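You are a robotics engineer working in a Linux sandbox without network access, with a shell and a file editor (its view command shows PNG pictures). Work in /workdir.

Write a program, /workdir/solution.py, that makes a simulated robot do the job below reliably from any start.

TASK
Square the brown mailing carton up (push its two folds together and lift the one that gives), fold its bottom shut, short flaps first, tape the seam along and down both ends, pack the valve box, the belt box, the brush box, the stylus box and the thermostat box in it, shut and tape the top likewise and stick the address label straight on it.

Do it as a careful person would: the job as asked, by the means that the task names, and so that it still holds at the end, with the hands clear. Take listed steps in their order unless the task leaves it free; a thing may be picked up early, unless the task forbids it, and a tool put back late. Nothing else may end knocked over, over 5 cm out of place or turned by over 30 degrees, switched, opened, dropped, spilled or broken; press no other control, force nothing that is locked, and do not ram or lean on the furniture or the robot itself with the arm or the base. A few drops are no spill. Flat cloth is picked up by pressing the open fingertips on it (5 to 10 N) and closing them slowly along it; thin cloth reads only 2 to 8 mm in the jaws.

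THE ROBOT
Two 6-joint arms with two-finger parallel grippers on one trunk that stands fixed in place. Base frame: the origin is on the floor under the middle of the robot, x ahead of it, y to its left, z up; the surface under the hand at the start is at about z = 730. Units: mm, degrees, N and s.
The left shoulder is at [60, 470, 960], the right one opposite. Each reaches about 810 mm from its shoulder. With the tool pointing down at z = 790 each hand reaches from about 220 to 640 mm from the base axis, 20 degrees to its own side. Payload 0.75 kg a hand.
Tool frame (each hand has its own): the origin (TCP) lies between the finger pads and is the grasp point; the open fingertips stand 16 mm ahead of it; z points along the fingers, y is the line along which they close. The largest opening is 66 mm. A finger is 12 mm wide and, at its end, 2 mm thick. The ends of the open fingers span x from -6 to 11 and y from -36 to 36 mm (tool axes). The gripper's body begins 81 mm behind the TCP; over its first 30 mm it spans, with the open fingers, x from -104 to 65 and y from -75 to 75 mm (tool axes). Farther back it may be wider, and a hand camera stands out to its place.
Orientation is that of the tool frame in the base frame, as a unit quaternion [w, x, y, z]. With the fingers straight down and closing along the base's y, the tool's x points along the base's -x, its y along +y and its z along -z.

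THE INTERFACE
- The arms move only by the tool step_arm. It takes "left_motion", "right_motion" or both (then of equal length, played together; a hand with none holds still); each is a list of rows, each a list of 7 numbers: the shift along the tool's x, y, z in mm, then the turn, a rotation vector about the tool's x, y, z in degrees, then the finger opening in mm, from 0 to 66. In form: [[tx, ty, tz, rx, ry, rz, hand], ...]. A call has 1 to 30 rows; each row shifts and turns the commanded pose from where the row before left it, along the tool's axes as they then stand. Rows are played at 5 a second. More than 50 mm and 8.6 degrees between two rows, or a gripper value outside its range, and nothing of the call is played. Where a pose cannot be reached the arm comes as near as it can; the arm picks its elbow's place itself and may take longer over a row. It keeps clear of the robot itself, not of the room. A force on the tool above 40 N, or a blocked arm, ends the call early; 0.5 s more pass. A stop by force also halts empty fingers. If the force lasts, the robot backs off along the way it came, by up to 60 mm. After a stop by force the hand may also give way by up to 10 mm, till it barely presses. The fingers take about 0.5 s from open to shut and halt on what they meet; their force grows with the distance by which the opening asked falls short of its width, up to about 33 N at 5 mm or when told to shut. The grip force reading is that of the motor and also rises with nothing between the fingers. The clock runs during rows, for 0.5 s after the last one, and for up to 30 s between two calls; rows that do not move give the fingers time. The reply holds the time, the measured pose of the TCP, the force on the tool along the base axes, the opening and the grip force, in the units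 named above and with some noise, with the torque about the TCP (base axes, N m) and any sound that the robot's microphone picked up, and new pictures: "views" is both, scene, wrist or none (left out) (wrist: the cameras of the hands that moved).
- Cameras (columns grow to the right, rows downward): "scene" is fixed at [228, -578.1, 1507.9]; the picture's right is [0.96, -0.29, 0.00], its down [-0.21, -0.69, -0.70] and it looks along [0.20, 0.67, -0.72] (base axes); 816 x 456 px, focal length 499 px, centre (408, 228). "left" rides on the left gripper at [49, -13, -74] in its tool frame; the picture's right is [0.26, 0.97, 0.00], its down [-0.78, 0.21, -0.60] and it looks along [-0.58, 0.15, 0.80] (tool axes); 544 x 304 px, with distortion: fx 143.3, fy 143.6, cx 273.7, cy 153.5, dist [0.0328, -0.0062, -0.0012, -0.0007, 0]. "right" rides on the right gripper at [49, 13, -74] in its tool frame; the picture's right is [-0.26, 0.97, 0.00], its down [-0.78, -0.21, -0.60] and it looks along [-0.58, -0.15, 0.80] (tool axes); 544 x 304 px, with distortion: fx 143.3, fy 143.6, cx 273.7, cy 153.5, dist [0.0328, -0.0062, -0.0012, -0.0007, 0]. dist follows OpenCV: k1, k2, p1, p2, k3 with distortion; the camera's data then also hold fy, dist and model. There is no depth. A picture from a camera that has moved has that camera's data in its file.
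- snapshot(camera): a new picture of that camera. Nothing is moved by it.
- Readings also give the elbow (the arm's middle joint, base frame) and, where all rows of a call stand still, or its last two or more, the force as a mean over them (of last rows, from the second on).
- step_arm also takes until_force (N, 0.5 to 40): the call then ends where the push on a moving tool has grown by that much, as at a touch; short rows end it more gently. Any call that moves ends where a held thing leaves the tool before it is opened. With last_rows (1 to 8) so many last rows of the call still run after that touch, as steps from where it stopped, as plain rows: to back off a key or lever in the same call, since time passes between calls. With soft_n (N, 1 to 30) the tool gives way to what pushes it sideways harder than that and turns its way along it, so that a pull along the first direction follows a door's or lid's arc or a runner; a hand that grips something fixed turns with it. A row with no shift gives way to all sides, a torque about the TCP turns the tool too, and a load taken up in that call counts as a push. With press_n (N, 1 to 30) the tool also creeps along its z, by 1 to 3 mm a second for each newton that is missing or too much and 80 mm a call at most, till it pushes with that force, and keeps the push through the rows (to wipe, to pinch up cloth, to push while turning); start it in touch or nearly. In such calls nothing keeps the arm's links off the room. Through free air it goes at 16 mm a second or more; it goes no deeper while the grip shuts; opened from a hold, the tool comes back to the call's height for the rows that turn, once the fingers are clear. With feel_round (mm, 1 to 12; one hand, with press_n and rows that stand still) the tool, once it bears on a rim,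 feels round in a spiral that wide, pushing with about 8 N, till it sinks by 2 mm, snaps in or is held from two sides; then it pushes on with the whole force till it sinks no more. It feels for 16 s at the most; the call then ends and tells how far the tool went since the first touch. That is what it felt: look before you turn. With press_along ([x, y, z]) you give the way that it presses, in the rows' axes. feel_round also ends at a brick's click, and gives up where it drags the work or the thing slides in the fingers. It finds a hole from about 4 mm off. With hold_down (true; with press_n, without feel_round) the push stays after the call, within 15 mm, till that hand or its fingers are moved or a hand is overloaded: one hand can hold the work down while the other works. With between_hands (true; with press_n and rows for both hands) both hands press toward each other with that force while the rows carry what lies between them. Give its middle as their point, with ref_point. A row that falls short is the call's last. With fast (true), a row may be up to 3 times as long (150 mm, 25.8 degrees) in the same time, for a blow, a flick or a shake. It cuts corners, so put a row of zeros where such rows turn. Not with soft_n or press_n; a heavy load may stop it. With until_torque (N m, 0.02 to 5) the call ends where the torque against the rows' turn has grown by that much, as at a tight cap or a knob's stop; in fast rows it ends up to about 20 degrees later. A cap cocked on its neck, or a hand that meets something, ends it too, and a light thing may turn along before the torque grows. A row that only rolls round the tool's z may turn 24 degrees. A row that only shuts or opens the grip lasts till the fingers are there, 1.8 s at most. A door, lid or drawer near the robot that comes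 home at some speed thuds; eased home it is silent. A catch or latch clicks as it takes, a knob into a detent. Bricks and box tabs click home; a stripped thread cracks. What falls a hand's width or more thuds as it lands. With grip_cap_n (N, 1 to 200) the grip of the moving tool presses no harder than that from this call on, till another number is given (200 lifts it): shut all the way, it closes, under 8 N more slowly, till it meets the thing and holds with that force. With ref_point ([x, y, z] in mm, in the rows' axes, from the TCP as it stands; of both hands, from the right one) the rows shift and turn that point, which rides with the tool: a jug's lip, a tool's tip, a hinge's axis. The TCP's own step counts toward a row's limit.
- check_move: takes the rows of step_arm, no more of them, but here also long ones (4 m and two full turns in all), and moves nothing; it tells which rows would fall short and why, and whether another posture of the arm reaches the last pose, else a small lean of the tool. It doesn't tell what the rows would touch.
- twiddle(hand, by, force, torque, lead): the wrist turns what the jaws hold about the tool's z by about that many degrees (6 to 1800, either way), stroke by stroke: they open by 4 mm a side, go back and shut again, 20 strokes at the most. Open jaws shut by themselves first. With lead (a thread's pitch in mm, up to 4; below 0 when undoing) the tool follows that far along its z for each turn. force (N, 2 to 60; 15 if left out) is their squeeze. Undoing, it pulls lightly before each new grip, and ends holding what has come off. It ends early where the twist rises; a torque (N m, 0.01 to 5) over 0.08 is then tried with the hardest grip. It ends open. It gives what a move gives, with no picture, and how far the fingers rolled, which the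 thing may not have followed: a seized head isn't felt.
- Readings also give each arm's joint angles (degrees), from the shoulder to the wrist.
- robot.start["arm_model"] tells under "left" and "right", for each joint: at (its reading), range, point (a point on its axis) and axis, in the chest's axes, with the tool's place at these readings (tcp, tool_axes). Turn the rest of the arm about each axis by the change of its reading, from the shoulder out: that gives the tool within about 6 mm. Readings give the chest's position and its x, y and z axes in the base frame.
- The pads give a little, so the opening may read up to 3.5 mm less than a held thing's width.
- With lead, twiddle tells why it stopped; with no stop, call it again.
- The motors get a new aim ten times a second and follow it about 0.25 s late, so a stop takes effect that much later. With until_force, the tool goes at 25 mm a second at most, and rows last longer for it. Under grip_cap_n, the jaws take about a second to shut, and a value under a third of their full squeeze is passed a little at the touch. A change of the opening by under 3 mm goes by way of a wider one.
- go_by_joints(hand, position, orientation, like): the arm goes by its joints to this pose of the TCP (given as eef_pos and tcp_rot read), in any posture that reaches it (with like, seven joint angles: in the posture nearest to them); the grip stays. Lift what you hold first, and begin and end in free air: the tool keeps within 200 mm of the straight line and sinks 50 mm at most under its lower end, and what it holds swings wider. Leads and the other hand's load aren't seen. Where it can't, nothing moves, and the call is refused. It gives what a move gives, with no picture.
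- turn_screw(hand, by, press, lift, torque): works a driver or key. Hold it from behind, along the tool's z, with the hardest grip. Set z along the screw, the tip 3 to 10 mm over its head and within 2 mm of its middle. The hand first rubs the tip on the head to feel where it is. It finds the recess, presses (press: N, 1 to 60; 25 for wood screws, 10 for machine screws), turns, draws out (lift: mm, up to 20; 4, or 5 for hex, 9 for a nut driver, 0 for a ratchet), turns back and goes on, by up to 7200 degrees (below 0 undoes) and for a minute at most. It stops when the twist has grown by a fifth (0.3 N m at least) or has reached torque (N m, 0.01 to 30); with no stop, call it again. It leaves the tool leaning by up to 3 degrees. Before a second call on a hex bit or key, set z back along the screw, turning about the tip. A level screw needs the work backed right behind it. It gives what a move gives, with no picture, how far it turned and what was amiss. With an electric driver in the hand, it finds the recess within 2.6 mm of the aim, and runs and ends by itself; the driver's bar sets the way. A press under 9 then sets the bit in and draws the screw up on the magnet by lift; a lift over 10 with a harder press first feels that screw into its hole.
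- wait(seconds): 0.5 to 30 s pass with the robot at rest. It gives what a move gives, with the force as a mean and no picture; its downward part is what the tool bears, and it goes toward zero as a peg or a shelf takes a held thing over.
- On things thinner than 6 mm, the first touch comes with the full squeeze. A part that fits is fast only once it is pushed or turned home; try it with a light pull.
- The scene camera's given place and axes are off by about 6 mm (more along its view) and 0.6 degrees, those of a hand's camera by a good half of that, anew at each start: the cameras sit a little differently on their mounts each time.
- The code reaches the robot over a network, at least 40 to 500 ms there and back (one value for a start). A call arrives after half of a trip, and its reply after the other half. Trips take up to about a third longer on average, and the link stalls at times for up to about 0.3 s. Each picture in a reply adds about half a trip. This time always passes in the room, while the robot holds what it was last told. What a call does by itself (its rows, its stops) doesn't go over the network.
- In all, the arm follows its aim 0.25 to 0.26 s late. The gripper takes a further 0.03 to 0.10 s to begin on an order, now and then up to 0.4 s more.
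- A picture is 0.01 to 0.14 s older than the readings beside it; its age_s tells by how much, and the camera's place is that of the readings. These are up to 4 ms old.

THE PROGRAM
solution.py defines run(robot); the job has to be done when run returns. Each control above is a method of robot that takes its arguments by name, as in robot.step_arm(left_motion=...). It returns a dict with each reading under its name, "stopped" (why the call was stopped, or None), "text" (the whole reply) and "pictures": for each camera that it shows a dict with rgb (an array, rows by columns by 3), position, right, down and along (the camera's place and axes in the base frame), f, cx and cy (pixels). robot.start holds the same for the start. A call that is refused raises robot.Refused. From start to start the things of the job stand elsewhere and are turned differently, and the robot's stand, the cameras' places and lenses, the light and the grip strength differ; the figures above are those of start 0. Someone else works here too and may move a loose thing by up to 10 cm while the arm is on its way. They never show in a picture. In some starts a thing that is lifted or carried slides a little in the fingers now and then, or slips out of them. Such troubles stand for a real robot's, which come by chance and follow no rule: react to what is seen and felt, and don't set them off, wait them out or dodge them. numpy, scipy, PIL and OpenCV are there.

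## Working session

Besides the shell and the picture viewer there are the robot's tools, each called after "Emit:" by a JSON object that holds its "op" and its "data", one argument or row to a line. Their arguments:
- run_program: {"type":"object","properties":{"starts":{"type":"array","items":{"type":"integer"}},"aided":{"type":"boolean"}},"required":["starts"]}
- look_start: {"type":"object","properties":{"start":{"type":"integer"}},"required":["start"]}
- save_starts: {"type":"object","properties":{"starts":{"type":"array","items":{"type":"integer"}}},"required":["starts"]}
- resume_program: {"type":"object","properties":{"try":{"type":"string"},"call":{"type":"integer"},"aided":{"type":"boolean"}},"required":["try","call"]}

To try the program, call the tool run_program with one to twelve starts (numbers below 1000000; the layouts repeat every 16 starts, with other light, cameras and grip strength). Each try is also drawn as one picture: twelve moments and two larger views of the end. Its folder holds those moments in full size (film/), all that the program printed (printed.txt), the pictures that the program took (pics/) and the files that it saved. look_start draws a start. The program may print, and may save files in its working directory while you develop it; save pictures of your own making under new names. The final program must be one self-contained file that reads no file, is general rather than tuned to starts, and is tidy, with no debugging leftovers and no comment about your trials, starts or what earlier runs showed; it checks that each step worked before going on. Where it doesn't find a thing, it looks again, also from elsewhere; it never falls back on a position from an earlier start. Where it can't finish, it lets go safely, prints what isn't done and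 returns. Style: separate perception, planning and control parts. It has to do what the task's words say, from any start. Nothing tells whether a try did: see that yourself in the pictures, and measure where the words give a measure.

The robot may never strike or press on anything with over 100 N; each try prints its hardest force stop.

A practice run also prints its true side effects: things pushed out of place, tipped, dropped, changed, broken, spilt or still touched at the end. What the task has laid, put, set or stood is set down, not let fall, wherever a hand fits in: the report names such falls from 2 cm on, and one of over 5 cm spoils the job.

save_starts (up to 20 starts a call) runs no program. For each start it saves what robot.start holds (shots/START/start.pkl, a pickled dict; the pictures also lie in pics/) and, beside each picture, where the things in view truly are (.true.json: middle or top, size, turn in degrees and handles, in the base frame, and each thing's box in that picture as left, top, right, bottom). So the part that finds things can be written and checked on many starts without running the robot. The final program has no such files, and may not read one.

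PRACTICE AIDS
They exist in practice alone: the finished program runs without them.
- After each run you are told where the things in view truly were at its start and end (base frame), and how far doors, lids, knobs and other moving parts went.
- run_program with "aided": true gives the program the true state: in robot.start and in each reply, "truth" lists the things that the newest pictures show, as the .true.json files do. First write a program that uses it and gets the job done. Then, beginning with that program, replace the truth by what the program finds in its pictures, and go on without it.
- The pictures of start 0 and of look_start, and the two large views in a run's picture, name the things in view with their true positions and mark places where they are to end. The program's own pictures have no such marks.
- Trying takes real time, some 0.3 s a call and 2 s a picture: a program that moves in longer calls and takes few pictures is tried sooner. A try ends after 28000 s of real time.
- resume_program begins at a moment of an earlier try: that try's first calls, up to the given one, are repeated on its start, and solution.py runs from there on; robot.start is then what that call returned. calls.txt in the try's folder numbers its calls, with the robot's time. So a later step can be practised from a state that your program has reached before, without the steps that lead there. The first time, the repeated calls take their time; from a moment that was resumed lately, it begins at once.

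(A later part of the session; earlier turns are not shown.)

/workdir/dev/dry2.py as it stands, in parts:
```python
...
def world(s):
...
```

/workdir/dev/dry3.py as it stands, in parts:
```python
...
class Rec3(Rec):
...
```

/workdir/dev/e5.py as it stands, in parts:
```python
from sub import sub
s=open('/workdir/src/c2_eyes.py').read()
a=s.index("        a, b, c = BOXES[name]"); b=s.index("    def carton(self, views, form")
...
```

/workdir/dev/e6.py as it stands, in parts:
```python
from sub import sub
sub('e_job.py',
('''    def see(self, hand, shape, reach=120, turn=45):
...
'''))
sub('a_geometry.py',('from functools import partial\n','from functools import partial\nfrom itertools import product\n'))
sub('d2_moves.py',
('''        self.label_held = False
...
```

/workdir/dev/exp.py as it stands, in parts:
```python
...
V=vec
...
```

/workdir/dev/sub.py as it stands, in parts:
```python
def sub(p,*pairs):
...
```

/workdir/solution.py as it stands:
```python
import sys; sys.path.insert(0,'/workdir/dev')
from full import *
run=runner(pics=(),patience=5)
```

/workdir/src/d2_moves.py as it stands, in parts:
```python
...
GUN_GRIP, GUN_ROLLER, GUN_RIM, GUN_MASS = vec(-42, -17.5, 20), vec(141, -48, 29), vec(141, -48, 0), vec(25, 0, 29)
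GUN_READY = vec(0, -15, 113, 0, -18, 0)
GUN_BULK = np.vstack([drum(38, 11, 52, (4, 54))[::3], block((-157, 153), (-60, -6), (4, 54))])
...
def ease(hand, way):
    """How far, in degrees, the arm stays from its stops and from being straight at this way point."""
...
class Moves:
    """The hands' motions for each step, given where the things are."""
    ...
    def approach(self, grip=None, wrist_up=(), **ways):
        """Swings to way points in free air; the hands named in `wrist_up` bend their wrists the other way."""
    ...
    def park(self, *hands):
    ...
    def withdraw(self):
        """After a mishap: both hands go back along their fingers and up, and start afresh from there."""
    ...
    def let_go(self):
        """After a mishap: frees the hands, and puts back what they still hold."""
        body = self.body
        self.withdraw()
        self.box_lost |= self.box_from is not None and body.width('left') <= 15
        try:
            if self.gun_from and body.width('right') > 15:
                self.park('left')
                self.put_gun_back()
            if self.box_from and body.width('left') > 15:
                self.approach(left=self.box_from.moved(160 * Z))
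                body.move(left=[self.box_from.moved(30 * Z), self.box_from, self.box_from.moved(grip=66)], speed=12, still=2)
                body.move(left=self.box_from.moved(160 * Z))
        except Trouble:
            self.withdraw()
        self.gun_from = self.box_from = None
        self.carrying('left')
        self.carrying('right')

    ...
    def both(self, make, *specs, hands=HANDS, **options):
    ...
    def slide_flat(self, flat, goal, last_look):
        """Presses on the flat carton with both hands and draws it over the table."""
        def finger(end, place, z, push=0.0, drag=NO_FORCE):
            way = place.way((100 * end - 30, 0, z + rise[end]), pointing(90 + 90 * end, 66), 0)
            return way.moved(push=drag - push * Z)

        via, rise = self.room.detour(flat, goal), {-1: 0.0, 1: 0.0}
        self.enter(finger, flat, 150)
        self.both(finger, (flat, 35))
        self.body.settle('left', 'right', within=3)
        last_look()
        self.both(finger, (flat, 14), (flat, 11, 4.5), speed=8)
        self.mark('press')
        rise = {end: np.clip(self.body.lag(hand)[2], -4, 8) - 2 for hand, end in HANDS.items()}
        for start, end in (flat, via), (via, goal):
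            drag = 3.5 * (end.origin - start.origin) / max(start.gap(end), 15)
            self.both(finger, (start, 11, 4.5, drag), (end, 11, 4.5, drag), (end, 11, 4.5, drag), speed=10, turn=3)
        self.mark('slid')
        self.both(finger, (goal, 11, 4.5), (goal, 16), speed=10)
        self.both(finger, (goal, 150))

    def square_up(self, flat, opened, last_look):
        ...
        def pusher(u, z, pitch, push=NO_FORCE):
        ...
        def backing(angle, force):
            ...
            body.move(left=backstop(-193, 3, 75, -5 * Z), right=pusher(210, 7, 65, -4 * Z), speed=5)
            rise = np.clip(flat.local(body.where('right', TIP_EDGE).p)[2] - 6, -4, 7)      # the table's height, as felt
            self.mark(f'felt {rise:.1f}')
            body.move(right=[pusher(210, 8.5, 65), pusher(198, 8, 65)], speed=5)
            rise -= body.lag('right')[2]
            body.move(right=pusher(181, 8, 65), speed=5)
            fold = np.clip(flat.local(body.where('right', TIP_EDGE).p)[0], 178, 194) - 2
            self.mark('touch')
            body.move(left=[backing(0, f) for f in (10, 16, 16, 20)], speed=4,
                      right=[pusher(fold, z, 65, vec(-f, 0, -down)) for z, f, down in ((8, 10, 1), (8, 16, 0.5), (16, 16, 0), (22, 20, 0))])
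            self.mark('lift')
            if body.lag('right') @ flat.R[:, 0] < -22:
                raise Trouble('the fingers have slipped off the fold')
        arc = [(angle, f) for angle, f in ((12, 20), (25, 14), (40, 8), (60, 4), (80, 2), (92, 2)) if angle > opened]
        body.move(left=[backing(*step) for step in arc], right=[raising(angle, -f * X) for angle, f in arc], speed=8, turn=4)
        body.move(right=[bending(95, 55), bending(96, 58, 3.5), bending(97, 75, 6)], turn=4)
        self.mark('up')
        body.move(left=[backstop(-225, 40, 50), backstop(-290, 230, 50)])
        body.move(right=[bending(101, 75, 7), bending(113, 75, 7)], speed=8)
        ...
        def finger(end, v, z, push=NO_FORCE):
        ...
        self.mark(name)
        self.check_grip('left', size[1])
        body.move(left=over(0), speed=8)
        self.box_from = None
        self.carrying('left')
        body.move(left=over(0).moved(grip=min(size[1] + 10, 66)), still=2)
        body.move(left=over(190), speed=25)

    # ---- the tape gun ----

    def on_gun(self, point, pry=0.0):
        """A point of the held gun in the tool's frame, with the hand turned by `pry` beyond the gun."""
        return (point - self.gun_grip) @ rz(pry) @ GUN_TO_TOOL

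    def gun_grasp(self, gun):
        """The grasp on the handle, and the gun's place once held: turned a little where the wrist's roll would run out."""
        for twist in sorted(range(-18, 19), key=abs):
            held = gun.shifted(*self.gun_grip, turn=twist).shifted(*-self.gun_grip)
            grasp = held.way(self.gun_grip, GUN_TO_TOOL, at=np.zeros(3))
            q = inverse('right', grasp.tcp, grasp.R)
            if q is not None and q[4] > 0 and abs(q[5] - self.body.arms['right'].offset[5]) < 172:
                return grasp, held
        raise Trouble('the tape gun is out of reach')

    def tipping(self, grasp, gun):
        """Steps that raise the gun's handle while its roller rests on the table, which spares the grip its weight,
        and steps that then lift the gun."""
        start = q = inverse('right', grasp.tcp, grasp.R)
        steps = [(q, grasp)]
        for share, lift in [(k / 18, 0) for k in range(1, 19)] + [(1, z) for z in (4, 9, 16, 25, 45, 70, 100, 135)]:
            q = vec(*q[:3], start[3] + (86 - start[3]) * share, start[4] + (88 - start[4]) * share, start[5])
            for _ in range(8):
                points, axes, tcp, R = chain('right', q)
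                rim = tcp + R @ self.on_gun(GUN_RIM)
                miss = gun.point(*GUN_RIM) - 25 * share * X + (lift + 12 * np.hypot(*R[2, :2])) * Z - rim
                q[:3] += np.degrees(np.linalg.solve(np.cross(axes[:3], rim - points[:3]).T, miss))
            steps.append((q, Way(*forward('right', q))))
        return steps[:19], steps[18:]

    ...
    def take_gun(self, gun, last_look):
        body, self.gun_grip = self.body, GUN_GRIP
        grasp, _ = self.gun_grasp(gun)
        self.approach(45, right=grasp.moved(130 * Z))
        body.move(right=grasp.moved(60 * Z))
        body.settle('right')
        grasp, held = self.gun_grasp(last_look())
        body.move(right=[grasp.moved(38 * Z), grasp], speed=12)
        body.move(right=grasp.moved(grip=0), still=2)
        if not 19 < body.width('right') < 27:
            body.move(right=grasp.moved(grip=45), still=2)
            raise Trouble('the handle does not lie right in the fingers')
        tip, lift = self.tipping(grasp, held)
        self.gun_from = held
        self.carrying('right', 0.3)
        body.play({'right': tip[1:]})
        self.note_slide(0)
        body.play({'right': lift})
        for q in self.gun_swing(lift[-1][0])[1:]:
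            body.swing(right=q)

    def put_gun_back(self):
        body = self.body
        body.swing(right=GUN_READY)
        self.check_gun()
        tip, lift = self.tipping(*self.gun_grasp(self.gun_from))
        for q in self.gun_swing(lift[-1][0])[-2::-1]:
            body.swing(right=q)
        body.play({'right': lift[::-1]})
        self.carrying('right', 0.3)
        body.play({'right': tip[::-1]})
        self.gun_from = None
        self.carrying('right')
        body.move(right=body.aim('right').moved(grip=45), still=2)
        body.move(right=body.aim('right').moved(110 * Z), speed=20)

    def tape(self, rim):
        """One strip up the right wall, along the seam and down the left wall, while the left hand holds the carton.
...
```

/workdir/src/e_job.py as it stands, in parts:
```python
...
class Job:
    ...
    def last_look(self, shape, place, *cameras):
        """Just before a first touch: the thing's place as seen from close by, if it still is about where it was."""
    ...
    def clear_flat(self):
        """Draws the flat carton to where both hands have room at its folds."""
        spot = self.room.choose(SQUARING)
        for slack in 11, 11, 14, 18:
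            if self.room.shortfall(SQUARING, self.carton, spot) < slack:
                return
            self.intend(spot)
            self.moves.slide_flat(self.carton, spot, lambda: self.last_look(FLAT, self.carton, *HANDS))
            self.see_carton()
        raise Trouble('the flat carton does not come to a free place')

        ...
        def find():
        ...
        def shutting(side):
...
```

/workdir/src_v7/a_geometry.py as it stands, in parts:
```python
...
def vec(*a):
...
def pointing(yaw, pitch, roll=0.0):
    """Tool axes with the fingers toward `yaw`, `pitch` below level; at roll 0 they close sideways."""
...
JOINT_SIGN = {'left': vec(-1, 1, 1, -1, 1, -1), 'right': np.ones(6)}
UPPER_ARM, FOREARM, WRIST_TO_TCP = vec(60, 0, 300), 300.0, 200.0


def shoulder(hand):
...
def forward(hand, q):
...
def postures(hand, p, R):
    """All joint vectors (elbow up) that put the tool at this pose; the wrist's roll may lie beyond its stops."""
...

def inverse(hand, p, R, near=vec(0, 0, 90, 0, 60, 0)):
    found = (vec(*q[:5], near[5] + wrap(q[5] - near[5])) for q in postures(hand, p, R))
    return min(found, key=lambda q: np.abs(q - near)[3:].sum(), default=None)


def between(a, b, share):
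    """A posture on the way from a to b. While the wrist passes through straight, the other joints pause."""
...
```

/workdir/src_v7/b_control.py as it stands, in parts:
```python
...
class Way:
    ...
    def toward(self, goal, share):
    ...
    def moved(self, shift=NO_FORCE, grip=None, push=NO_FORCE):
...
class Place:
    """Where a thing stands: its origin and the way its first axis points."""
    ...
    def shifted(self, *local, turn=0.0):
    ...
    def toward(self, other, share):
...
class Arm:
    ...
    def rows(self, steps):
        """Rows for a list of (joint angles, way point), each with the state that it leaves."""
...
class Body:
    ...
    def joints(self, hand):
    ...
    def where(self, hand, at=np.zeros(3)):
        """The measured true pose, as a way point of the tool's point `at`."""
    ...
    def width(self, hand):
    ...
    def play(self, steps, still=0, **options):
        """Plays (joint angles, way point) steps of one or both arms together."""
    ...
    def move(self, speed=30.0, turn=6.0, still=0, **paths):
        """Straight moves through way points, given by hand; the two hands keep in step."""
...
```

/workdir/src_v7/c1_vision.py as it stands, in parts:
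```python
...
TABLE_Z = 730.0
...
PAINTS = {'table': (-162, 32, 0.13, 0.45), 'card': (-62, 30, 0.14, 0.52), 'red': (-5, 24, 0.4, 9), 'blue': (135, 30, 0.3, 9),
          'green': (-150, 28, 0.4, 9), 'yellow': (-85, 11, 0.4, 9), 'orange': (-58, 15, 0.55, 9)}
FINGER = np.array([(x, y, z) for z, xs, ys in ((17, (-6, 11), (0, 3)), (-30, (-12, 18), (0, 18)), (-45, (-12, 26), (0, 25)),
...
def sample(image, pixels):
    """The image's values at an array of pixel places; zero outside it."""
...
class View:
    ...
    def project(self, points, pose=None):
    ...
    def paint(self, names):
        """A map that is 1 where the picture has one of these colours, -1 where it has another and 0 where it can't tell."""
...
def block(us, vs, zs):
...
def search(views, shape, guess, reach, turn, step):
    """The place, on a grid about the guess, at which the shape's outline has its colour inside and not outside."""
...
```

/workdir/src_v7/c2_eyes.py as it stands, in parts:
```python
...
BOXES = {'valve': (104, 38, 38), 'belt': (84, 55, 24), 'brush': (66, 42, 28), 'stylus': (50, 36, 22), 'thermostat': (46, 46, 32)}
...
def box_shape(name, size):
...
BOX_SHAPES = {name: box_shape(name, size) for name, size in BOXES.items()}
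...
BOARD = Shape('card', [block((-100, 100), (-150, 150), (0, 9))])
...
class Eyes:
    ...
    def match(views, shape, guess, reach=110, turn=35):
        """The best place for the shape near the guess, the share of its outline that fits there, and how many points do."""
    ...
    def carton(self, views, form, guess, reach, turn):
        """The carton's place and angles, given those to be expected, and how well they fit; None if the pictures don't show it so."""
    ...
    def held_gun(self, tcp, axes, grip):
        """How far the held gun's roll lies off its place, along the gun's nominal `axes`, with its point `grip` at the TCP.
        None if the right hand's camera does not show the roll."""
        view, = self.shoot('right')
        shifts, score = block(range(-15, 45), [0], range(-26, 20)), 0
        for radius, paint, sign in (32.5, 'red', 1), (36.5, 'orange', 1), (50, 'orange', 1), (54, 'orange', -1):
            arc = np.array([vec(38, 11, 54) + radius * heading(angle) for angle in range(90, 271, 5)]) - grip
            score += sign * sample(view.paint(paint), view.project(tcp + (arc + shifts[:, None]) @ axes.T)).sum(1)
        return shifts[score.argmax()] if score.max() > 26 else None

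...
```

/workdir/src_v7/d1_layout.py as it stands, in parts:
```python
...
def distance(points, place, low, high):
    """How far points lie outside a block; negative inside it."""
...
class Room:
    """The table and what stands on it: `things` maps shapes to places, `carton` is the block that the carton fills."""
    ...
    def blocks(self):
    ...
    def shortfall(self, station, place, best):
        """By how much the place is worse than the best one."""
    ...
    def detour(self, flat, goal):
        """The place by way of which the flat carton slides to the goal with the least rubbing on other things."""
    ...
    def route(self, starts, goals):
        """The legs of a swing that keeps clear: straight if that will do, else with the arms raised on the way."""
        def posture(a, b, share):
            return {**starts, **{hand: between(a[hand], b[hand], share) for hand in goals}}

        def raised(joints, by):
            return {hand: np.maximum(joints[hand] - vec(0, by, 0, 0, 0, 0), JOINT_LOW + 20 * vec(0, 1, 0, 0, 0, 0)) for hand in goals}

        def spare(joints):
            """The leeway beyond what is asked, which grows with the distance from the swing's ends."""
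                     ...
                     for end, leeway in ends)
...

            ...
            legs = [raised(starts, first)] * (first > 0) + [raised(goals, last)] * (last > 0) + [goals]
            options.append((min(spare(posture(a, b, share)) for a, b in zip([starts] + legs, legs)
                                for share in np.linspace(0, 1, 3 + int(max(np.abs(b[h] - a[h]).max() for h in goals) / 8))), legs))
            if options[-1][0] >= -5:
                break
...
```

```bash
cd /workdir/dev; python3 - <<'EOF'
import glob,re,numpy as np
for d in sorted(glob.glob('/workdir/runs/07*/dev.txt')):
    t=open(d).read(); t=t[t.find('STEP 1 '):t.find('STEP 2 ')]
    prev=None;o=[];slid=False
    for l in t.split('\n'):
        if 'slid' in l: slid=True
        m=re.search(r'see FLAT \((.*?)\).*guess \((.*?)\)',l)
        if m:
            s,g=[np.array(eval(x)) for x in m.groups()]
            if slid: a=g-prev; b=s-prev; o.append('want %s got %s'%(a.round(),b.round())); slid=False
            prev=s
    if o: print(d[14:25],' | '.join(o[:3]),len(o))
EOF
```

```text
070_start20 want [-13. -72.  10.] got [-11. -67.   8.] 1
070_start21 want [-11.  10.  -7.] got [-9.  7. -6.] 1
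070_start23 want [ -84. -113.    4.] got [ -80. -107.    4.] 1
070_start24 want [-34. -19.  -4.] got [-28. -19.  -3.] 1
070_start25 want [-46. -69.  -5.] got [-40. -63.  -5.] 1
070_start26 want [ -93. -105.    0.] got [-86. -99.   0.] 1
070_start27 want [-29. -17.  33.] got [-30. -14.  30.] 1
071_start24 want [-34. -19.  -4.] got [-29. -19.  -3.] 1
071_start25 want [-46. -68.  -5.] got [-41. -62.  -4.] 1
071_start28 want [36.  8. -3.] got [36. 12. -2.] 1
071_start29 want [-67. -59.   9.] got [-64. -54.   8.] 1
071_start30 want [-89. -66. -22.] got [-82. -63. -21.] | want [-7. -5. -1.] got [-1. -4. -1.] 2
071_start31 want [ 17. -16.   6.] got [ 16. -16.   6.] 1
071_start33 want [ -70. -105.    7.] got [-65. -99.   8.] 1
072_start20 want [-13. -72.  10.] got [-11. -66.   9.] 1
072_start23 want [ -84. -113.    4.] got [ -86. -106.    5.] 1
072_start24 want [-34. -20.  -4.] got [-29. -19.  -3.] | want [-5. -3. -1.] got [ 0. -2.  0.] 2
072_start31 want [ 17. -17.   6.] got [ 17. -18.   6.] 1
072_start33 want [ -71. -105.    7.] got [-66. -99.   6.] 1
072_start35 want [-48. -13. -27.] got [-40. -17. -23.] | want [-9.  4. -3.] got [-6.  3. -1.] 2
073_start24 want [-34. -19.  -4.] got [-30. -19.  -2.] | want [-3. -2. -1.] got [ 0. -3. -0.] 2
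073_start29 want [-67. -58.   8.] got [-63. -53.   7.] 1
073_start31 want [ 16. -16.   6.] got [ 17. -17.   5.] 1
074_start20 want [-14. -69.  10.] got [-11. -64.   8.] 1
074_start24 want [-34. -19.  -4.] got [-29. -18.  -2.] | want [-4. -3. -1.] got [ 0. -2.  0.] 2
074_start35 want [-48. -13. -27.] got [-44. -15. -25.] | want [-5.  2. -1.] got [-2.  1.  0.] | want [-25. -35.  -3.] got [-24. -37.  -2.] 3
075_start36 want [ 15. -96.   5.] got [ 15. -87.   4.] 1
075_start37 want [-9.  8. -8.] got [-7.  1. -6.] 1
075_start38 want [-61. -43. -22.] got [-51. -43. -16.] 1
075_start39 want [ -85. -113.    4.] got [ -79. -103.    4.] 1
075_start42 want [ -95. -105.    0.] got [-84. -91.  -1.] 1
075_start43 want [-26. -18.  32.] got [-27. -15.  32.] 1
075_start48 want [-33.  -1.   3.] got [-25.   0.   2.] 1
075_start49 want [ -70. -104.    6.] got [-67. -96.   7.] 1
076_start50 want [ 39.  30. -10.] got [ 38.  25. -11.] 1
076_start51 want [-48. -14. -27.] got [-36. -16. -21.] | want [-13.   1.  -6.] got [-3. -2. -2.] | want [-11.   2.  -4.] got [-4. -1. -1.] 6
076_start56 want [-32. -41.  -4.] got [  3. -22.  -0.] | want [-34. -20.  -4.] got [-33. -20.  -3.] 2
076_start57 want [-46. -71.  -5.] got [-38. -62.  -5.] 1
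076_start60 want [37.  8. -3.] got [36.  6. -4.] 1
076_start61 want [-67. -57.   9.] got [-63. -55.   8.] 1
076_start62 want [-88. -63. -22.] got [-83. -62. -21.] 1
076_start63 want [ 16. -17.   6.] got [ 15. -18.   6.] 1
```

```bash
cd /workdir/dev; cat > /tmp/ed2.py <<'EOF'
from sub import sub
sub('a_geometry.py',
("UPPER_ARM, FOREARM, WRIST_TO_TCP = vec(60, 0, 300), 300.0, 200.0\n","UPPER_ARM, FOREARM, WRIST_TO_TCP = vec(60, 0, 300), 300.0, 200.0\nMID_POSTURE = vec(0, 0, 90, 0, 60, 0)\n"),
("near=vec(0, 0, 90, 0, 60, 0)):\n","near=MID_POSTURE):\n    \"\"\"The posture for this pose whose wrist is most like that of `near`; None if there is none.\"\"\"\n"))
sub('c1_vision.py',
("'orange': (-58, 15, 0.55, 9)}","'orange': (-58, 15, 0.55, 9), 'tape': (-58, 20, 0.27, 9)}"))
sub('c2_eyes.py',
("(36.5, 'orange', 1), (50, 'orange', 1), (54, 'orange', -1)","(36.5, 'tape', 1), (50, 'tape', 1), (54, 'tape', -1)"),
("score.max() > 26","score.max() > 18"))
sub('d2_moves.py',
("""GUN_READY = vec(""","""GUN_NEAREST = 290       # x of the grasp, as read, below which the gripper's body would meet the robot's stand
GUN_READY = vec("""),
("""        body = self.body
        self.withdraw()
        self.box_lost |= self.box_from is not None and body.width('left') <= 15
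        try:
            if self.gun_from and body.width('right') > 15:
                self.park('left')
                self.put_gun_back()
            if self.box_from and body.width('left') > 15:
                self.approach(left=self.box_from.moved(160 * Z))
                body.move(left=[self.box_from.moved(30 * Z), self.box_from, self.box_from.moved(grip=66)], speed=12, still=2)
                body.move(left=self.box_from.moved(160 * Z))
        except Trouble:
            self.withdraw()
""","""        body = self.body
        self.withdraw()
        self.box_lost |= self.box_from is not None and body.width('left') <= 15
        for _ in range(3):
            try:
                if self.gun_from and body.width('right') > 15:
                    self.park('left')
                    self.put_gun_back()
                if self.box_from and body.width('left') > 15:
                    self.put_box_back()
                break
            except Trouble:
                self.withdraw()
"""),
("""    # ---- the tape gun ----
""","""    def put_box_back(self):
        grasp = self.box_from
        self.approach(left=grasp.moved(160 * Z))
        self.body.move(left=[grasp.moved(30 * Z), grasp], speed=12)
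        self.box_from = None
        self.body.move(left=grasp.moved(grip=66), still=2)
        self.body.move(left=grasp.moved(160 * Z))

    # ---- the tape gun ----
"""),
("""    def gun_grasp(self, gun):
        \"\"\"The grasp on the handle, and the gun's place once held: turned a little where the wrist's roll would run out.\"\"\"
""","""    def gun_grasp(self, gun, near=MID_POSTURE):
        \"\"\"The posture and the way point of the grasp on the handle, and the gun's place once held:
        turned a little where the wrist's roll would run out.\"\"\"
"""),
("""            q = inverse('right', grasp.tcp, grasp.R)
            if q is not None and q[4] > 0 and abs(q[5] - self.body.arms['right'].offset[5]) < 172:
                return grasp, held
""","""            q = inverse('right', grasp.tcp, grasp.R, near)
            if q is not None and q[4] > 0 and abs(q[5] - self.body.arms['right'].offset[5]) < 172:
                return q, grasp, held
"""),
("    def tipping(self, grasp, gun):","    def tipping(self, start, grasp, gun):"),
("""        start = q = inverse('right', grasp.tcp, grasp.R)
        steps = [(q, grasp)]
""","""        q, steps = start, [(start, grasp)]
"""),
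("""        grasp, _ = self.gun_grasp(gun)
        self.approach(45, right=grasp.moved(130 * Z))
""","""        grasp = self.gun_grasp(gun)[1]
        self.approach(45, right=grasp.moved(130 * Z))
"""),
("        grasp, held = self.gun_grasp(last_look())\n","        start, grasp, held = self.gun_grasp(last_look(), body.arms['right'].q)\n"),
("        tip, lift = self.tipping(grasp, held)\n","        tip, lift = self.tipping(start, grasp, held)\n"),
("""        tip, lift = self.tipping(*self.gun_grasp(self.gun_from))
""","""        grasp_as_read = forward('right', self.gun_grasp(self.gun_from)[0] - body.arms['right'].offset)[0]
        place = Place(self.gun_from.origin + max(GUN_NEAREST - grasp_as_read[0], 0) * X, self.gun_from.yaw)
        tip, lift = self.tipping(*self.gun_grasp(place))
"""),
("""        body.play({'right': tip[::-1]})
        self.gun_from = None
""","""        try:
            body.play({'right': tip[::-1]})
        except Trouble:
            if body.where('right').tcp[2] > TABLE_Z + 45:       # else the gun as good as lies on the table
                raise
        self.gun_from = None
"""),
("""        via, rise = self.room.detour(flat, goal), {-1: 0.0, 1: 0.0}
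""","""        goal = flat.toward(goal, 1 + 6 / max(flat.gap(goal), 6))      # the soft arms leave it a little short
        via, rise = self.room.detour(flat, goal), {-1: 0.0, 1: 0.0}
"""))
sub('e_job.py',
("""        for slack in 11, 11, 14, 18:
            if self.room.shortfall(SQUARING, self.carton, spot) < slack:""","""        for slack in 11, 11, 14, 18, 22:
            if self.room.shortfall(SQUARING, self.carton, spot) < slack + 4 * self.failures:"""))
EOF
PYTHONPATH=/workdir/dev python3 /tmp/ed2.py; sed -n 122,275p ../src/c1_vision.py; python3 build.py /tmp/b.py; awk 'length>130{print FILENAME": "FNR": "length}' ../src/*.py | wc -l;  awk 'length>135{print FILENAME": "FNR": "length}' ../src/*.py
```

```text
class Shape:
    """A thing as convex solids of one colour."""

    def __init__(self, paint, solids, step=8.0):
        self.paint, self.step = paint, step
        self.solids = [ConvexHull(s) for s in solids]
        self.low, self.high = np.vstack(solids).min(0), np.vstack(solids).max(0)

    def hides(self, eye, points):
        """Whether the rays from the eye through these points meet the thing."""
        met = np.zeros(len(points), bool)
        for hull in self.solids:
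            slope, height = (points - eye) @ hull.equations[:, :3].T, hull.equations @ np.append(eye, 1)
            reach = -height / np.where(np.abs(slope) < 1e-9, 1e-9, slope)
            met |= np.where(slope < 0, reach, 0).max(1) < np.where(slope >= 0, reach, np.inf).min(1)
        return met

    def outline(self, eye, step):
        """Points on the outline as seen from the eye, with the outward direction and the edge's own."""
        rows = []
        for hull in self.solids:
            facing = hull.equations @ np.append(eye, 1) > 0
            for face, corner in zip(*np.nonzero(facing[:, None] & ~facing[hull.neighbors])):
                a, b = hull.points[np.delete(hull.simplices[face], corner)]
                out = unit(cross(b - a, a - eye))
                out *= np.sign(out @ (a - hull.points.mean(0)))
                count = round(np.linalg.norm(b - a) / step)
                rows += [(a + (b - a) * (i + 0.5) / count, out, unit(b - a)) for i in range(count)]
        rows = np.array(rows).reshape(-1, 3, 3)
        return rows[~self.hides(eye, rows[:, 0] + 0.3 * rows[:, 1]) & ~self.hides(eye, rows[:, 0] + 4 * rows[:, 1])]


def search(views, shape, guess, reach, turn, step):
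    """The place, on a grid about the guess, at which the shape's outline has its colour inside and not outside."""
    span = np.arange(-np.ceil(reach / step), np.ceil(reach / step) + 1) * step
    shifts = np.stack(np.meshgrid(span, span, [0.0]), -1).reshape(-1, 1, 3)
    radius = max(np.linalg.norm(hull.points[:, :2], axis=1).max() for hull in shape.solids)
    best = (-np.inf, guess)
    for yaw in guess.yaw + np.linspace(-turn, turn, 2 * int(np.ceil(np.radians(turn) * radius / step / 1.5)) + 1):
        place, score = Place(guess.origin, yaw), np.zeros(len(shifts))
        for view in views:
            rows = shape.outline(place.local(view.pose[0]), max(2.5 * step, shape.step)) @ place.R.T
            if len(rows):
                inside, outside = (sample(view.paint(shape.paint), view.project(place.origin + rows[:, 0] + way * rows[:, 1] + shifts))
                                   for way in (-step, step))
                score += (np.minimum(inside, -outside) + 0.25 * (inside - outside)).sum(1)
        best = max(best, (score.max(), Place(place.origin + shifts[score.argmax(), 0], yaw)), key=lambda b: b[0])
    return best[1]


def edges(view, shape, place, window):
    """For the outline's points in view: the point, the pixel of the edge found near it, the normal, and whether one was."""
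    rows = shape.outline(place.local(view.pose[0]), shape.step)
    points, out, along = np.moveaxis(rows @ place.R.T, 1, 0)
    pixels = view.project(place.origin + points)
    seen = sample(view.clear, pixels) > 0.99
    if not seen.any():
        return np.zeros((0, 3)), np.zeros((0, 2)), np.zeros((0, 2)), seen[seen]
    points, out, along, pixels = place.origin + points[seen], out[seen], along[seen], pixels[seen]
    normals = (view.project(points + along) - pixels) @ np.array([[0, 1], [-1, 0]])
    normals /= np.linalg.norm(normals, axis=1, keepdims=True) + 1e-9
    normals *= np.sign(((view.project(points + out) - pixels) * normals).sum(1, keepdims=True))
    steps = np.arange(-window - 3, window + 3.1, 0.5)
    line = pixels[:, None] + steps[:, None] * normals[:, None]
    colour, paint = sample(view.rgb, line), sample(view.paint(shape.paint), line)
    slope = np.linalg.norm(colour[:, 2:] - colour[:, :-2], axis=2)[:, 4:-4]
    fits = np.minimum(paint[:, :-10], -paint[:, 10:])
    peak = (slope[:, 1:-1] >= slope[:, :-2]) & (slope[:, 1:-1] > slope[:, 2:])
    merit = peak * np.sqrt(slope[:, 1:-1]) * fits[:, 1:-1] / (1 + (steps[6:-6] / window) ** 2)
    row, k = np.arange(len(pixels)), merit.argmax(1) + 1
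    before, top, after = slope[row, k - 1], slope[row, k], slope[row, k + 1]
    offset = steps[5:-5][k] + np.clip(0.25 * (before - after) / (before - 2 * top + after - 1e-6), -0.5, 0.5)
    return rows[seen, 0], pixels + offset[:, None] * normals, normals, (merit.max(1) > 0) & (fits[row, k] > 0.2)


def fit(views, things, windows, rigs=None):
    """Moves the places in `things`, a dict of shape: place, onto the pictures' edges; and the cameras' rigs too if given."""
    shapes, cameras = list(things), list(rigs or ())
    ends = np.cumsum([3 * len(shapes)] + [len(rigs[camera]) for camera in cameras])
    spread = np.concatenate([[60, 60, 20] * len(shapes)] + [RIG_SPREAD[camera] for camera in cameras])
    for window in windows:
        normal, pull = np.diag(spread ** -2.0), np.zeros(len(spread))
        pull[ends[0]:] = -np.concatenate([[]] + [rigs[camera] for camera in cameras]) / spread[ends[0]:] ** 2
        for view in views:
            nudged = [view.pose_with(rigs[view.camera] + 0.01 * e) for e in np.eye(len(rigs[view.camera]))] if rigs else []
            for k, shape in enumerate(shapes):
                place = things[shape]
                local, pixels, normals, found = edges(view, shape, place, window)
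                if not found.any():
                    continue
                arms, pixels, normals = local[found] @ place.R.T, pixels[found], normals[found]

                def miss(shift=0.0, pose=None):
                    return ((view.project(place.origin + arms + shift, pose) - pixels) * normals).sum(1)

                now, slopes = miss(), np.zeros((len(arms), len(spread)))
                for j, shift in enumerate((X, Y, np.radians(np.cross(Z, arms)))):
                    slopes[:, 3 * k + j] = (miss(0.01 * shift) - now) / 0.01
                for j, pose in enumerate(nudged):
                    slopes[:, ends[cameras.index(view.camera)] + j] = (miss(pose=pose) - now) / 0.01
                weight = 0.2 / (1 + (4 * now / max(window, 3)) ** 2)
                normal += slopes.T @ (weight[:, None] * slopes)
                pull -= slopes.T @ (weight * now)
        step = np.linalg.solve(normal, pull)
        for k, shape in enumerate(shapes):
            things[shape] = Place(things[shape].origin + (*step[3 * k:3 * k + 2], 0), things[shape].yaw + step[3 * k + 2])
        for camera, start, end in zip(cameras, ends, ends[1:]):
            rigs[camera] += step[start:end]
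        for view in views if rigs else ():
            view.pose = view.pose_with(rigs[view.camera])
    return np.sqrt(np.diag(np.linalg.inv(normal)))


def agreement(views, shape, place, window=2):
    """The share of the outline in view that lies on an edge of the right colour, and how many points do."""
    hits = total = 0
    for view in views:
        local, _, _, found = edges(view, shape, place, window)
        hits += found.sum()
        total += (found | view.over_table(place.origin + local @ place.R.T)).sum()
    return hits / max(total, 1), hits


def moulded(views, paint, make, place, form, spreads):
    """Fits a jointed thing's silhouette to the area that has its colour. `make(**form)` gives its solids, and `spreads` says
    how far each of the form's angles may be from the expected one. Gives the place and the form that fit best."""
    evidence = []
    for view in views:
        colour = view.paint(paint)[::2, ::2]
        pixels = 2 * np.indices(colour.shape)[::-1].reshape(2, -1).T
        telling = view.over_table(view.pose[0] + 100 * view.rays(pixels)).reshape(colour.shape)
        evidence.append(np.where(telling, colour, np.minimum(colour, 0)))

    def unpack(x):
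        return Place(place.origin + (*x[:2], 0), place.yaw + x[2]), {**form, **{k: form[k] + d for k, d in zip(spreads, x[3:])}}

    def score(x):
        at, angles = unpack(x)
        solids = [at.origin + (solid[:, None] + solid).reshape(-1, 3) / 2 @ at.R.T for solid in make(**angles)]
        total = -12 * np.abs(x[3:] / list(spreads.values())).sum()
        for view, colour in zip(views, evidence):
            mask = np.zeros(colour.shape, np.uint8)
            for solid in solids:
                cv2.fillConvexPoly(mask, cv2.convexHull((8 * view.project(solid)).astype(np.int32)), 1, shift=4)
            total += colour[cv2.erode(mask, np.ones((2, 2), np.uint8)) > 0].sum()
        return total

    x = np.zeros(3 + len(spreads))
    best, axes = score(x), np.diag([12, 12, 6, *(spread / 3 for spread in spreads.values())])
    for scale, leaps in (1, (1, -1, 2, -2, 3, -3)), (0.5, (1, -1)), (0.5, (1, -1, 3, -3, 5, -5)), (0.25, (1, -1)), (0.12, (1, -1)):
        for axis in [*axes, axes[2] + 6 * np.eye(len(x))[3], *axes[:4]]:
            tried = [x + scale * leap * axis for leap in leaps]
            best, x = max([(best, x)] + [(score(t), t) for t in tried], key=lambda option: option[0])
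    return unpack(x)
1933 lines, longest 142
24
../src/c2_eyes.py: 96: 137
../src/d1_layout.py: 128: 136
../src/d2_moves.py: 28: 138
../src/d2_moves.py: 115: 136
../src/d2_moves.py: 184: 140
../src/d2_moves.py: 297: 142
../src/d2_moves.py: 534: 223
```

```bash
cd /workdir/dev; grep -n "GUN_NEAREST\|put_box_back\|MID_POSTURE" ../src/*.py | cut -c1-120; awk 'length>130{print FILENAME": "FNR": "$0}' ../src/*.py | cut -c8-200
```

```text
../src/a_geometry.py:78:MID_POSTURE = vec(0, 0, 90, 0, 60, 0)
../src/a_geometry.py:125:def inverse(hand, p, R, near=MID_POSTURE):
../src/d2_moves.py:15:GUN_NEAREST = 290       # x of the grasp, as read, below which the gripper's body would meet the r
../src/d2_moves.py:84:                    self.put_box_back()
../src/d2_moves.py:402:    def put_box_back(self):
../src/d2_moves.py:416:    def gun_grasp(self, gun, near=MID_POSTURE):
../src/d2_moves.py:491:        place = Place(self.gun_from.origin + max(GUN_NEAREST - grasp_as_read[0], 0) * X, self.gun
c1_vision.py: 165:                 inside, outside = (sample(view.paint(shape.paint), view.project(place.origin + rows[:, 0] + way * rows[:, 1] + shifts))
c1_vision.py: 271:     for scale, leaps in (1, (1, -1, 2, -2, 3, -3)), (0.5, (1, -1)), (0.5, (1, -1, 3, -3, 5, -5)), (0.25, (1, -1)), (0.12, (1, -1)):
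c2_eyes.py: 31:     return [np.vstack([block((shift - 112, shift + 112), (-130, 130), [z]) for shift, z in ((-80 * s, 0), (80 * s, 3 + 163 * c))])]
c2_eyes.py: 96:         options = [(*self.match(views, box_shape(name, size), near, 25, 90), size) for size in sorted({(a, b, c), (a, c, b), (b, c, a)})]
c2_eyes.py: 97:         place, fitting, count, size = max(options, key=lambda option: option[1] * (option[2] >= 14) + 0.1 * (option[3] == BOXES[name]))
c2_eyes.py: 103:         """The carton's place and angles, given those to be expected, and how well they fit; None if the pictures don't show it so."""
d1_layout.py: 26:                   block((-60, 60), (-70, 70), [0]), [('right', (99, -58, 440)), ('left', (6, 0, 400)), ('left', (-149, 175, 400))])
d1_layout.py: 106:         return min(points[:, 2].min() - TABLE_Z, *(distance(points, *solid).min() for solid in self.blocks() + [self.carton] if solid))
d1_layout.py: 124:             return {hand: np.maximum(joints[hand] - vec(0, by, 0, 0, 0, 0), JOINT_LOW + 20 * vec(0, 1, 0, 0, 0, 0)) for hand in goals}
d1_layout.py: 128:             asked = (leeway + 0.25 * min(np.linalg.norm(forward(hand, joints[hand])[0] - forward(hand, end[hand])[0]) for hand in goals)
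d1_layout.py: 136:                                 for share in np.linspace(0, 1, 3 + int(max(np.abs(b[h] - a[h]).max() for h in goals) / 8))), legs))
d2_moves.py: 28:     return max((min(q[4], q[2] - 35, (JOINT_HIGH - q).min(), (q - JOINT_LOW).min()) for q in postures(hand, way.tcp, way.R)), default=-99)
d2_moves.py: 115:             options = (Way(target - distance * R[:, 2], R) for R in (pointing(yaw, pitch + more) for more in (0, -10, 10, -20, 20, 30)))
d2_moves.py: 145:         """The left hand backs the left fold, the right one pushes and lifts the right fold, from the angle to which it has `opened`.
d2_moves.py: 184:                       right=[pusher(fold, z, 65, vec(-f, 0, -down)) for z, f, down in ((8, 10, 1), (8, 16, 0.5), (16, 16, 0), (22, 20, 0))])
d2_moves.py: 224:         self.both(hands, (start + 50 * Z, tube.yaw, 0, tilts, 0, squeeze), (middle, (tube.yaw + goal.yaw) / 2, -45, tilts, 0, squeeze),
d2_moves.py: 257:         self.both(hands, (start + lift * Z, carton.yaw, 0, pitches, 0, squeeze), (end + lift * Z, goal.yaw, 0, pitches, 0, squeeze),
d2_moves.py: 297:             return finger(end, 111.5 - 50 * s + 5 * c, -3.5 + 50 * c + 5 * s, np.interp(angle, (0, 90, 150), (60, 68, 86 if end > 0 else 78)),
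d2_moves.py: 443:         """The postures by way of which the lifted gun goes to work. They keep it on edge, so that it does not pivot in the jaws."""
d2_moves.py: 455:         """Looks how the gun lies in the fingers. Gives how far it has sunk toward their tips, or None if that is not to be seen."""
d2_moves.py: 509:         On the walls the roller's load pries the jaws open. They hold more the wider they are pried, so the hand turns ever further."""
d2_moves.py: 534:                 self.mark(f'{tuple(map(float, specs[-1]))} {u:.0f} {v:.0f} {z:.0f} {trim} {body.width("right")} {body.reply.get("heard")} {body.force("right")} {body.twist("ri
e_job.py: 106:                 things[shape] = things[BOX_SHAPES[name]] = Place((*place.origin[:2], TABLE_Z + BOARD.high[2] * on_board), place.yaw)
e_job.py: 278:         return [('find the things', self.survey), ('square the carton up', self.square), ('stand it on its top flaps', self.stand),
```

```bash
cd /workdir/dev; cat > /tmp/ed3.py <<'EOF'
from sub import sub
sub('c1_vision.py',
("""                inside, outside = (sample(view.paint(shape.paint), view.project(place.origin + rows[:, 0] + way * rows[:, 1] + shifts))
                                   for way in (-step, step))
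""","""                outline = place.origin + rows[:, 0] + shifts
                inside, outside = (sample(view.paint(shape.paint), view.project(outline + way * rows[:, 1]))
                                   for way in (-step, step))
"""),
("""    for scale, leaps in (1, (1, -1, 2, -2, 3, -3)), (0.5, (1, -1)), (0.5, (1, -1, 3, -3, 5, -5)), (0.25, (1, -1)), (0.12, (1, -1)):
        for axis in [*axes, axes[2] + 6 * np.eye(len(x))[3], *axes[:4]]:
            tried = [x + scale * leap * axis for leap in leaps]
""","""    for leaps in (1, 2, 3), (0.5,), (0.5, 1.5, 2.5), (0.25,), (0.12,):
        for axis in [*axes, axes[2] + 6 * np.eye(len(x))[3], *axes[:4]]:
            tried = [x + sign * leap * axis for leap in leaps for sign in (1, -1)]
"""))
sub('c2_eyes.py',
("""    return [np.vstack([block((shift - 112, shift + 112), (-130, 130), [z]) for shift, z in ((-80 * s, 0), (80 * s, 3 + 163 * c))])]
""","""    walls = (-80 * s, 0), (80 * s, 3 + 163 * c)
    return [np.vstack([block((shift - 112, shift + 112), (-130, 130), [z]) for shift, z in walls])]
"""),
("""        options = [(*self.match(views, box_shape(name, size), near, 25, 90), size) for size in sorted({(a, b, c), (a, c, b), (b, c, a)})]
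        place, fitting, count, size = max(options, key=lambda option: option[1] * (option[2] >= 14) + 0.1 * (option[3] == BOXES[name]))
""","""        sizes = sorted({(a, b, c), (a, c, b), (b, c, a)})
        options = [(*self.match(views, box_shape(name, size), near, 25, 90), size) for size in sizes]
        place, fitting, count, size = max(options, key=lambda o: o[1] * (o[2] >= 14) + 0.1 * (o[3] == BOXES[name]))
"""),
("The carton's place and angles, given those to be expected, and how well they fit; None if the pictures don't show it so.",
 "The carton's place and angles, given those to be expected, and how well they fit; None if it is not seen so."))
sub('d1_layout.py',
("""block((-60, 60), (-70, 70), [0]), [('right', (99""","""block((-60, 60), (-70, 70), [0]),
                  [('right', (99"""),
("""        return min(points[:, 2].min() - TABLE_Z, *(distance(points, *solid).min() for solid in self.blocks() + [self.carton] if solid))
""","""        solids = self.blocks() + ([self.carton] if self.carton else [])
        return min(points[:, 2].min() - TABLE_Z, *(distance(points, *solid).min() for solid in solids))
"""),
("""            return {hand: np.maximum(joints[hand] - vec(0, by, 0, 0, 0, 0), JOINT_LOW + 20 * vec(0, 1, 0, 0, 0, 0)) for hand in goals}
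""","""            pitch = vec(0, 1, 0, 0, 0, 0)
            return {hand: np.maximum(joints[hand] - by * pitch, JOINT_LOW + 20 * pitch) for hand in goals}

        def apart(a, b):
            return min(np.linalg.norm(forward(hand, a[hand])[0] - forward(hand, b[hand])[0]) for hand in goals)

        def postures_between(a, b):
            count = 3 + int(max(np.abs(b[hand] - a[hand]).max() for hand in goals) / 8)
            return [{**starts, **{hand: between(a[hand], b[hand], share) for hand in goals}} for share in np.linspace(0, 1, count)]
"""),
("""        def posture(a, b, share):
            return {**starts, **{hand: between(a[hand], b[hand], share) for hand in goals}}

""",""),
("""            asked = (leeway + 0.25 * min(np.linalg.norm(forward(hand, joints[hand])[0] - forward(hand, end[hand])[0]) for hand in goals)
                     for end, leeway in ends)
            return self.leeway(goals, **joints) - min(42, *asked)
""","""            return self.leeway(goals, **joints) - min(42, *(leeway + 0.25 * apart(joints, end) for end, leeway in ends))
"""),
("""            options.append((min(spare(posture(a, b, share)) for a, b in zip([starts] + legs, legs)
                                for share in np.linspace(0, 1, 3 + int(max(np.abs(b[h] - a[h]).max() for h in goals) / 8))), legs))
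""","""            options.append((min(spare(joints) for a, b in zip([starts] + legs, legs) for joints in postures_between(a, b)), legs))
"""))
sub('d2_moves.py',
("""    return max((min(q[4], q[2] - 35, (JOINT_HIGH - q).min(), (q - JOINT_LOW).min()) for q in postures(hand, way.tcp, way.R)), default=-99)
""","""    return max((min(q[4], q[2] - 35, *(JOINT_HIGH - q), *(q - JOINT_LOW)) for q in postures(hand, way.tcp, way.R)), default=-99)
"""),
("""            options = (Way(target - distance * R[:, 2], R) for R in (pointing(yaw, pitch + more) for more in (0, -10, 10, -20, 20, 30)))
            ways[hand] = max(options, key=lambda way: min(ease(hand, way), 12))
""","""            options = (pointing(yaw, pitch + more) for more in (0, -10, 10, -20, 20, 30))
            ways[hand] = max((Way(target - distance * R[:, 2], R) for R in options), key=lambda way: min(ease(hand, way), 12))
"""),
("""the right one pushes and lifts the right fold, from the angle to which it has `opened`.
        It takes it well past upright""","""the right one pushes and lifts the right fold, from the angle
        to which it has `opened`. It takes it well past upright"""),
("""            body.move(left=[backing(0, f) for f in (10, 16, 16, 20)], speed=4,
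                      right=[pusher(fold, z, 65, vec(-f, 0, -down)) for z, f, down in ((8, 10, 1), (8, 16, 0.5), (16, 16, 0), (22, 20, 0))])
""","""            buckling = (8, 10, 1), (8, 16, 0.5), (16, 16, 0), (22, 20, 0)
            body.move(left=[backing(0, f) for _, f, _ in buckling],
                      right=[pusher(fold, z, 65, vec(-f, 0, -down)) for z, f, down in buckling], speed=4)
"""),
("""        self.both(hands, (start + 50 * Z, tube.yaw, 0, tilts, 0, squeeze), (middle,""","""        self.both(hands, (start + 50 * Z, tube.yaw, 0, tilts, 0, squeeze),
                  (middle,"""),
("""        self.both(hands, (start + lift * Z, carton.yaw, 0, pitches, 0, squeeze), (end + lift * Z, goal.yaw, 0, pitches, 0, squeeze),
                  speed=10, turn=3)""","""        self.both(hands, (start + lift * Z, carton.yaw, 0, pitches, 0, squeeze),
                  (end + lift * Z, goal.yaw, 0, pitches, 0, squeeze), speed=10, turn=3)"""),
("""            return finger(end, 111.5 - 50 * s + 5 * c, -3.5 + 50 * c + 5 * s, np.interp(angle, (0, 90, 150), (60, 68, 86 if end > 0 else 78)),
                          -push * vec(end * c, 0, s))
""","""            pitch = np.interp(angle, (0, 90, 150), (60, 68, 86 if end > 0 else 78))
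            return finger(end, 111.5 - 50 * s + 5 * c, -3.5 + 50 * c + 5 * s, pitch, -push * vec(end * c, 0, s))
"""),
("The postures by way of which the lifted gun goes to work. They keep it on edge, so that it does not pivot in the jaws.",
 "The postures by way of which the lifted gun goes to work: on edge, so that it does not pivot in the jaws."),
("Looks how the gun lies in the fingers. Gives how far it has sunk toward their tips, or None if that is not to be seen.",
 "Looks how the gun lies in the fingers. Gives how far it has sunk toward their tips; None if that is not seen."),
("On the walls the roller's load pries the jaws open. They hold more the wider they are pried, so the hand turns ever further.",
 "On the walls the roller's load pries the jaws open; they hold more the wider they are, so the hand turns on."))
sub('e_job.py',
("""                things[shape] = things[BOX_SHAPES[name]] = Place((*place.origin[:2], TABLE_Z + BOARD.high[2] * on_board), place.yaw)
""","""                place = Place((*place.origin[:2], TABLE_Z + BOARD.high[2] * on_board), place.yaw)
                things[shape] = things[BOX_SHAPES[name]] = place
"""),
("""        return [('find the things', self.survey), ('square the carton up', self.square), ('stand it on its top flaps', self.stand),
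                ('spread the long bottom flaps', self.flare), *shutting('bottom'),
""","""        return [('find the things', self.survey), ('square the carton up', self.square),
                ('stand it on its top flaps', self.stand), ('spread the long bottom flaps', self.flare), *shutting('bottom'),
"""))
EOF
PYTHONPATH=/workdir/dev python3 /tmp/ed3.py; python3 build.py /tmp/b.py; nproc; for g in "0 1 2 3" "4 5 6 7" "8 9 10 11" "12 13 14 15"; do NOISE=1 python3 dry3.py $g > "/tmp/dry_${g// /_}.txt" 2>&1 & done; wait; cat /tmp/dry_*.txt
```

```text
1943 lines, longest 131
2
time 913.7999999999982
spread_long_bo flare_long_flaps~ hands 0=24 1=24 2=24 3=24
spread_long_to flare_long_flaps~ hands 0=24 1=24 2=24 3=24
square_carton_ square_up r:handle 1=11
square_carton_ square_up r:gun 2=6
fold_long_top_ fold r:slab 2=9
turn_carton_ov turn_over l:slab 3=4
time 902.8999999999992
square_carton_ square_up l:board 12=9 15=7
spread_long_bo flare_long_flaps~ hands 12=24 13=24 14=24 15=24
spread_long_to flare_long_flaps~ hands 12=24 13=24 14=24 15=24
fold_long_top_ fold r:slab 12=9 14=10 15=11
square_carton_ square_up l:box 15=5
time 852.199999999999
square_carton_ square_up r:handle 4=7 7=7
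spread_long_bo flare_long_flaps~ hands 4=24 5=24 6=24 7=24
spread_long_to flare_long_flaps~ hands 4=24 5=24 6=24 7=24
time 880.899999999999
spread_long_bo flare_long_flaps~ hands 8=24 9=24 10=24 11=24
spread_long_to flare_long_flaps~ hands 8=24 9=24 10=24 11=24
square_carton_ square_up r:handle 10=7
fold_long_bott fold~ l:q3 10=38
fold_long_bott fold l:q3 10=38
square_carton_ slide_flat~ l:q3 11=30
square_carton_ slide_flat l:q3 11=30
pack_valve_box pick~ l:wall 11=13
```

```bash
cd /workdir/dev; cat > gside.py <<'EOF'
from dry3 import *
worst=0;bad=0;R=np.random.default_rng(1)
for s in (12,15,2,4):
  W=world(s)
  for t in range(12):
    j=Job.__new__(Job); b=Rec3(); b.job=j; b.tag='tape'; j.room=Room(dict(W)); m=Moves(b,j.room,lambda *a:V(R.uniform(0,28),0,-4))
    b.arms['right'].offset=R.normal(size=6)*V(1.5,1.5,1.5,3,3,4)
    g=Place(W[GUN].origin,R.uniform(2,18))
    try:
        m.take_gun(g,lambda:g.shifted(*R.normal(size=2)*4,0,turn=R.uniform(-5,5))); m.put_gun_back()
    except Trouble as e: print(s,e); bad+=1; continue
    Q=np.vstack([rec['right'][1] for *_,rec,c in b.log]); st=np.abs(np.diff(Q,axis=0)).max(); lim=np.abs(Q[:,5]-b.arms['right'].offset[5]).max()
    if st>25 or lim>173.1: print(s,g.yaw,b.arms['right'].offset[5],st,lim)
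print('bad',bad)
EOF
python3 gside.py; python3 build.py /workdir/solution.py; cp -r ../src ../src_v8; cd ..; python3 -c "import solution; print('ok')"; grep -n "mark\|begin(" solution.py
```

```text
bad 0
1943 lines, longest 131
ok
```

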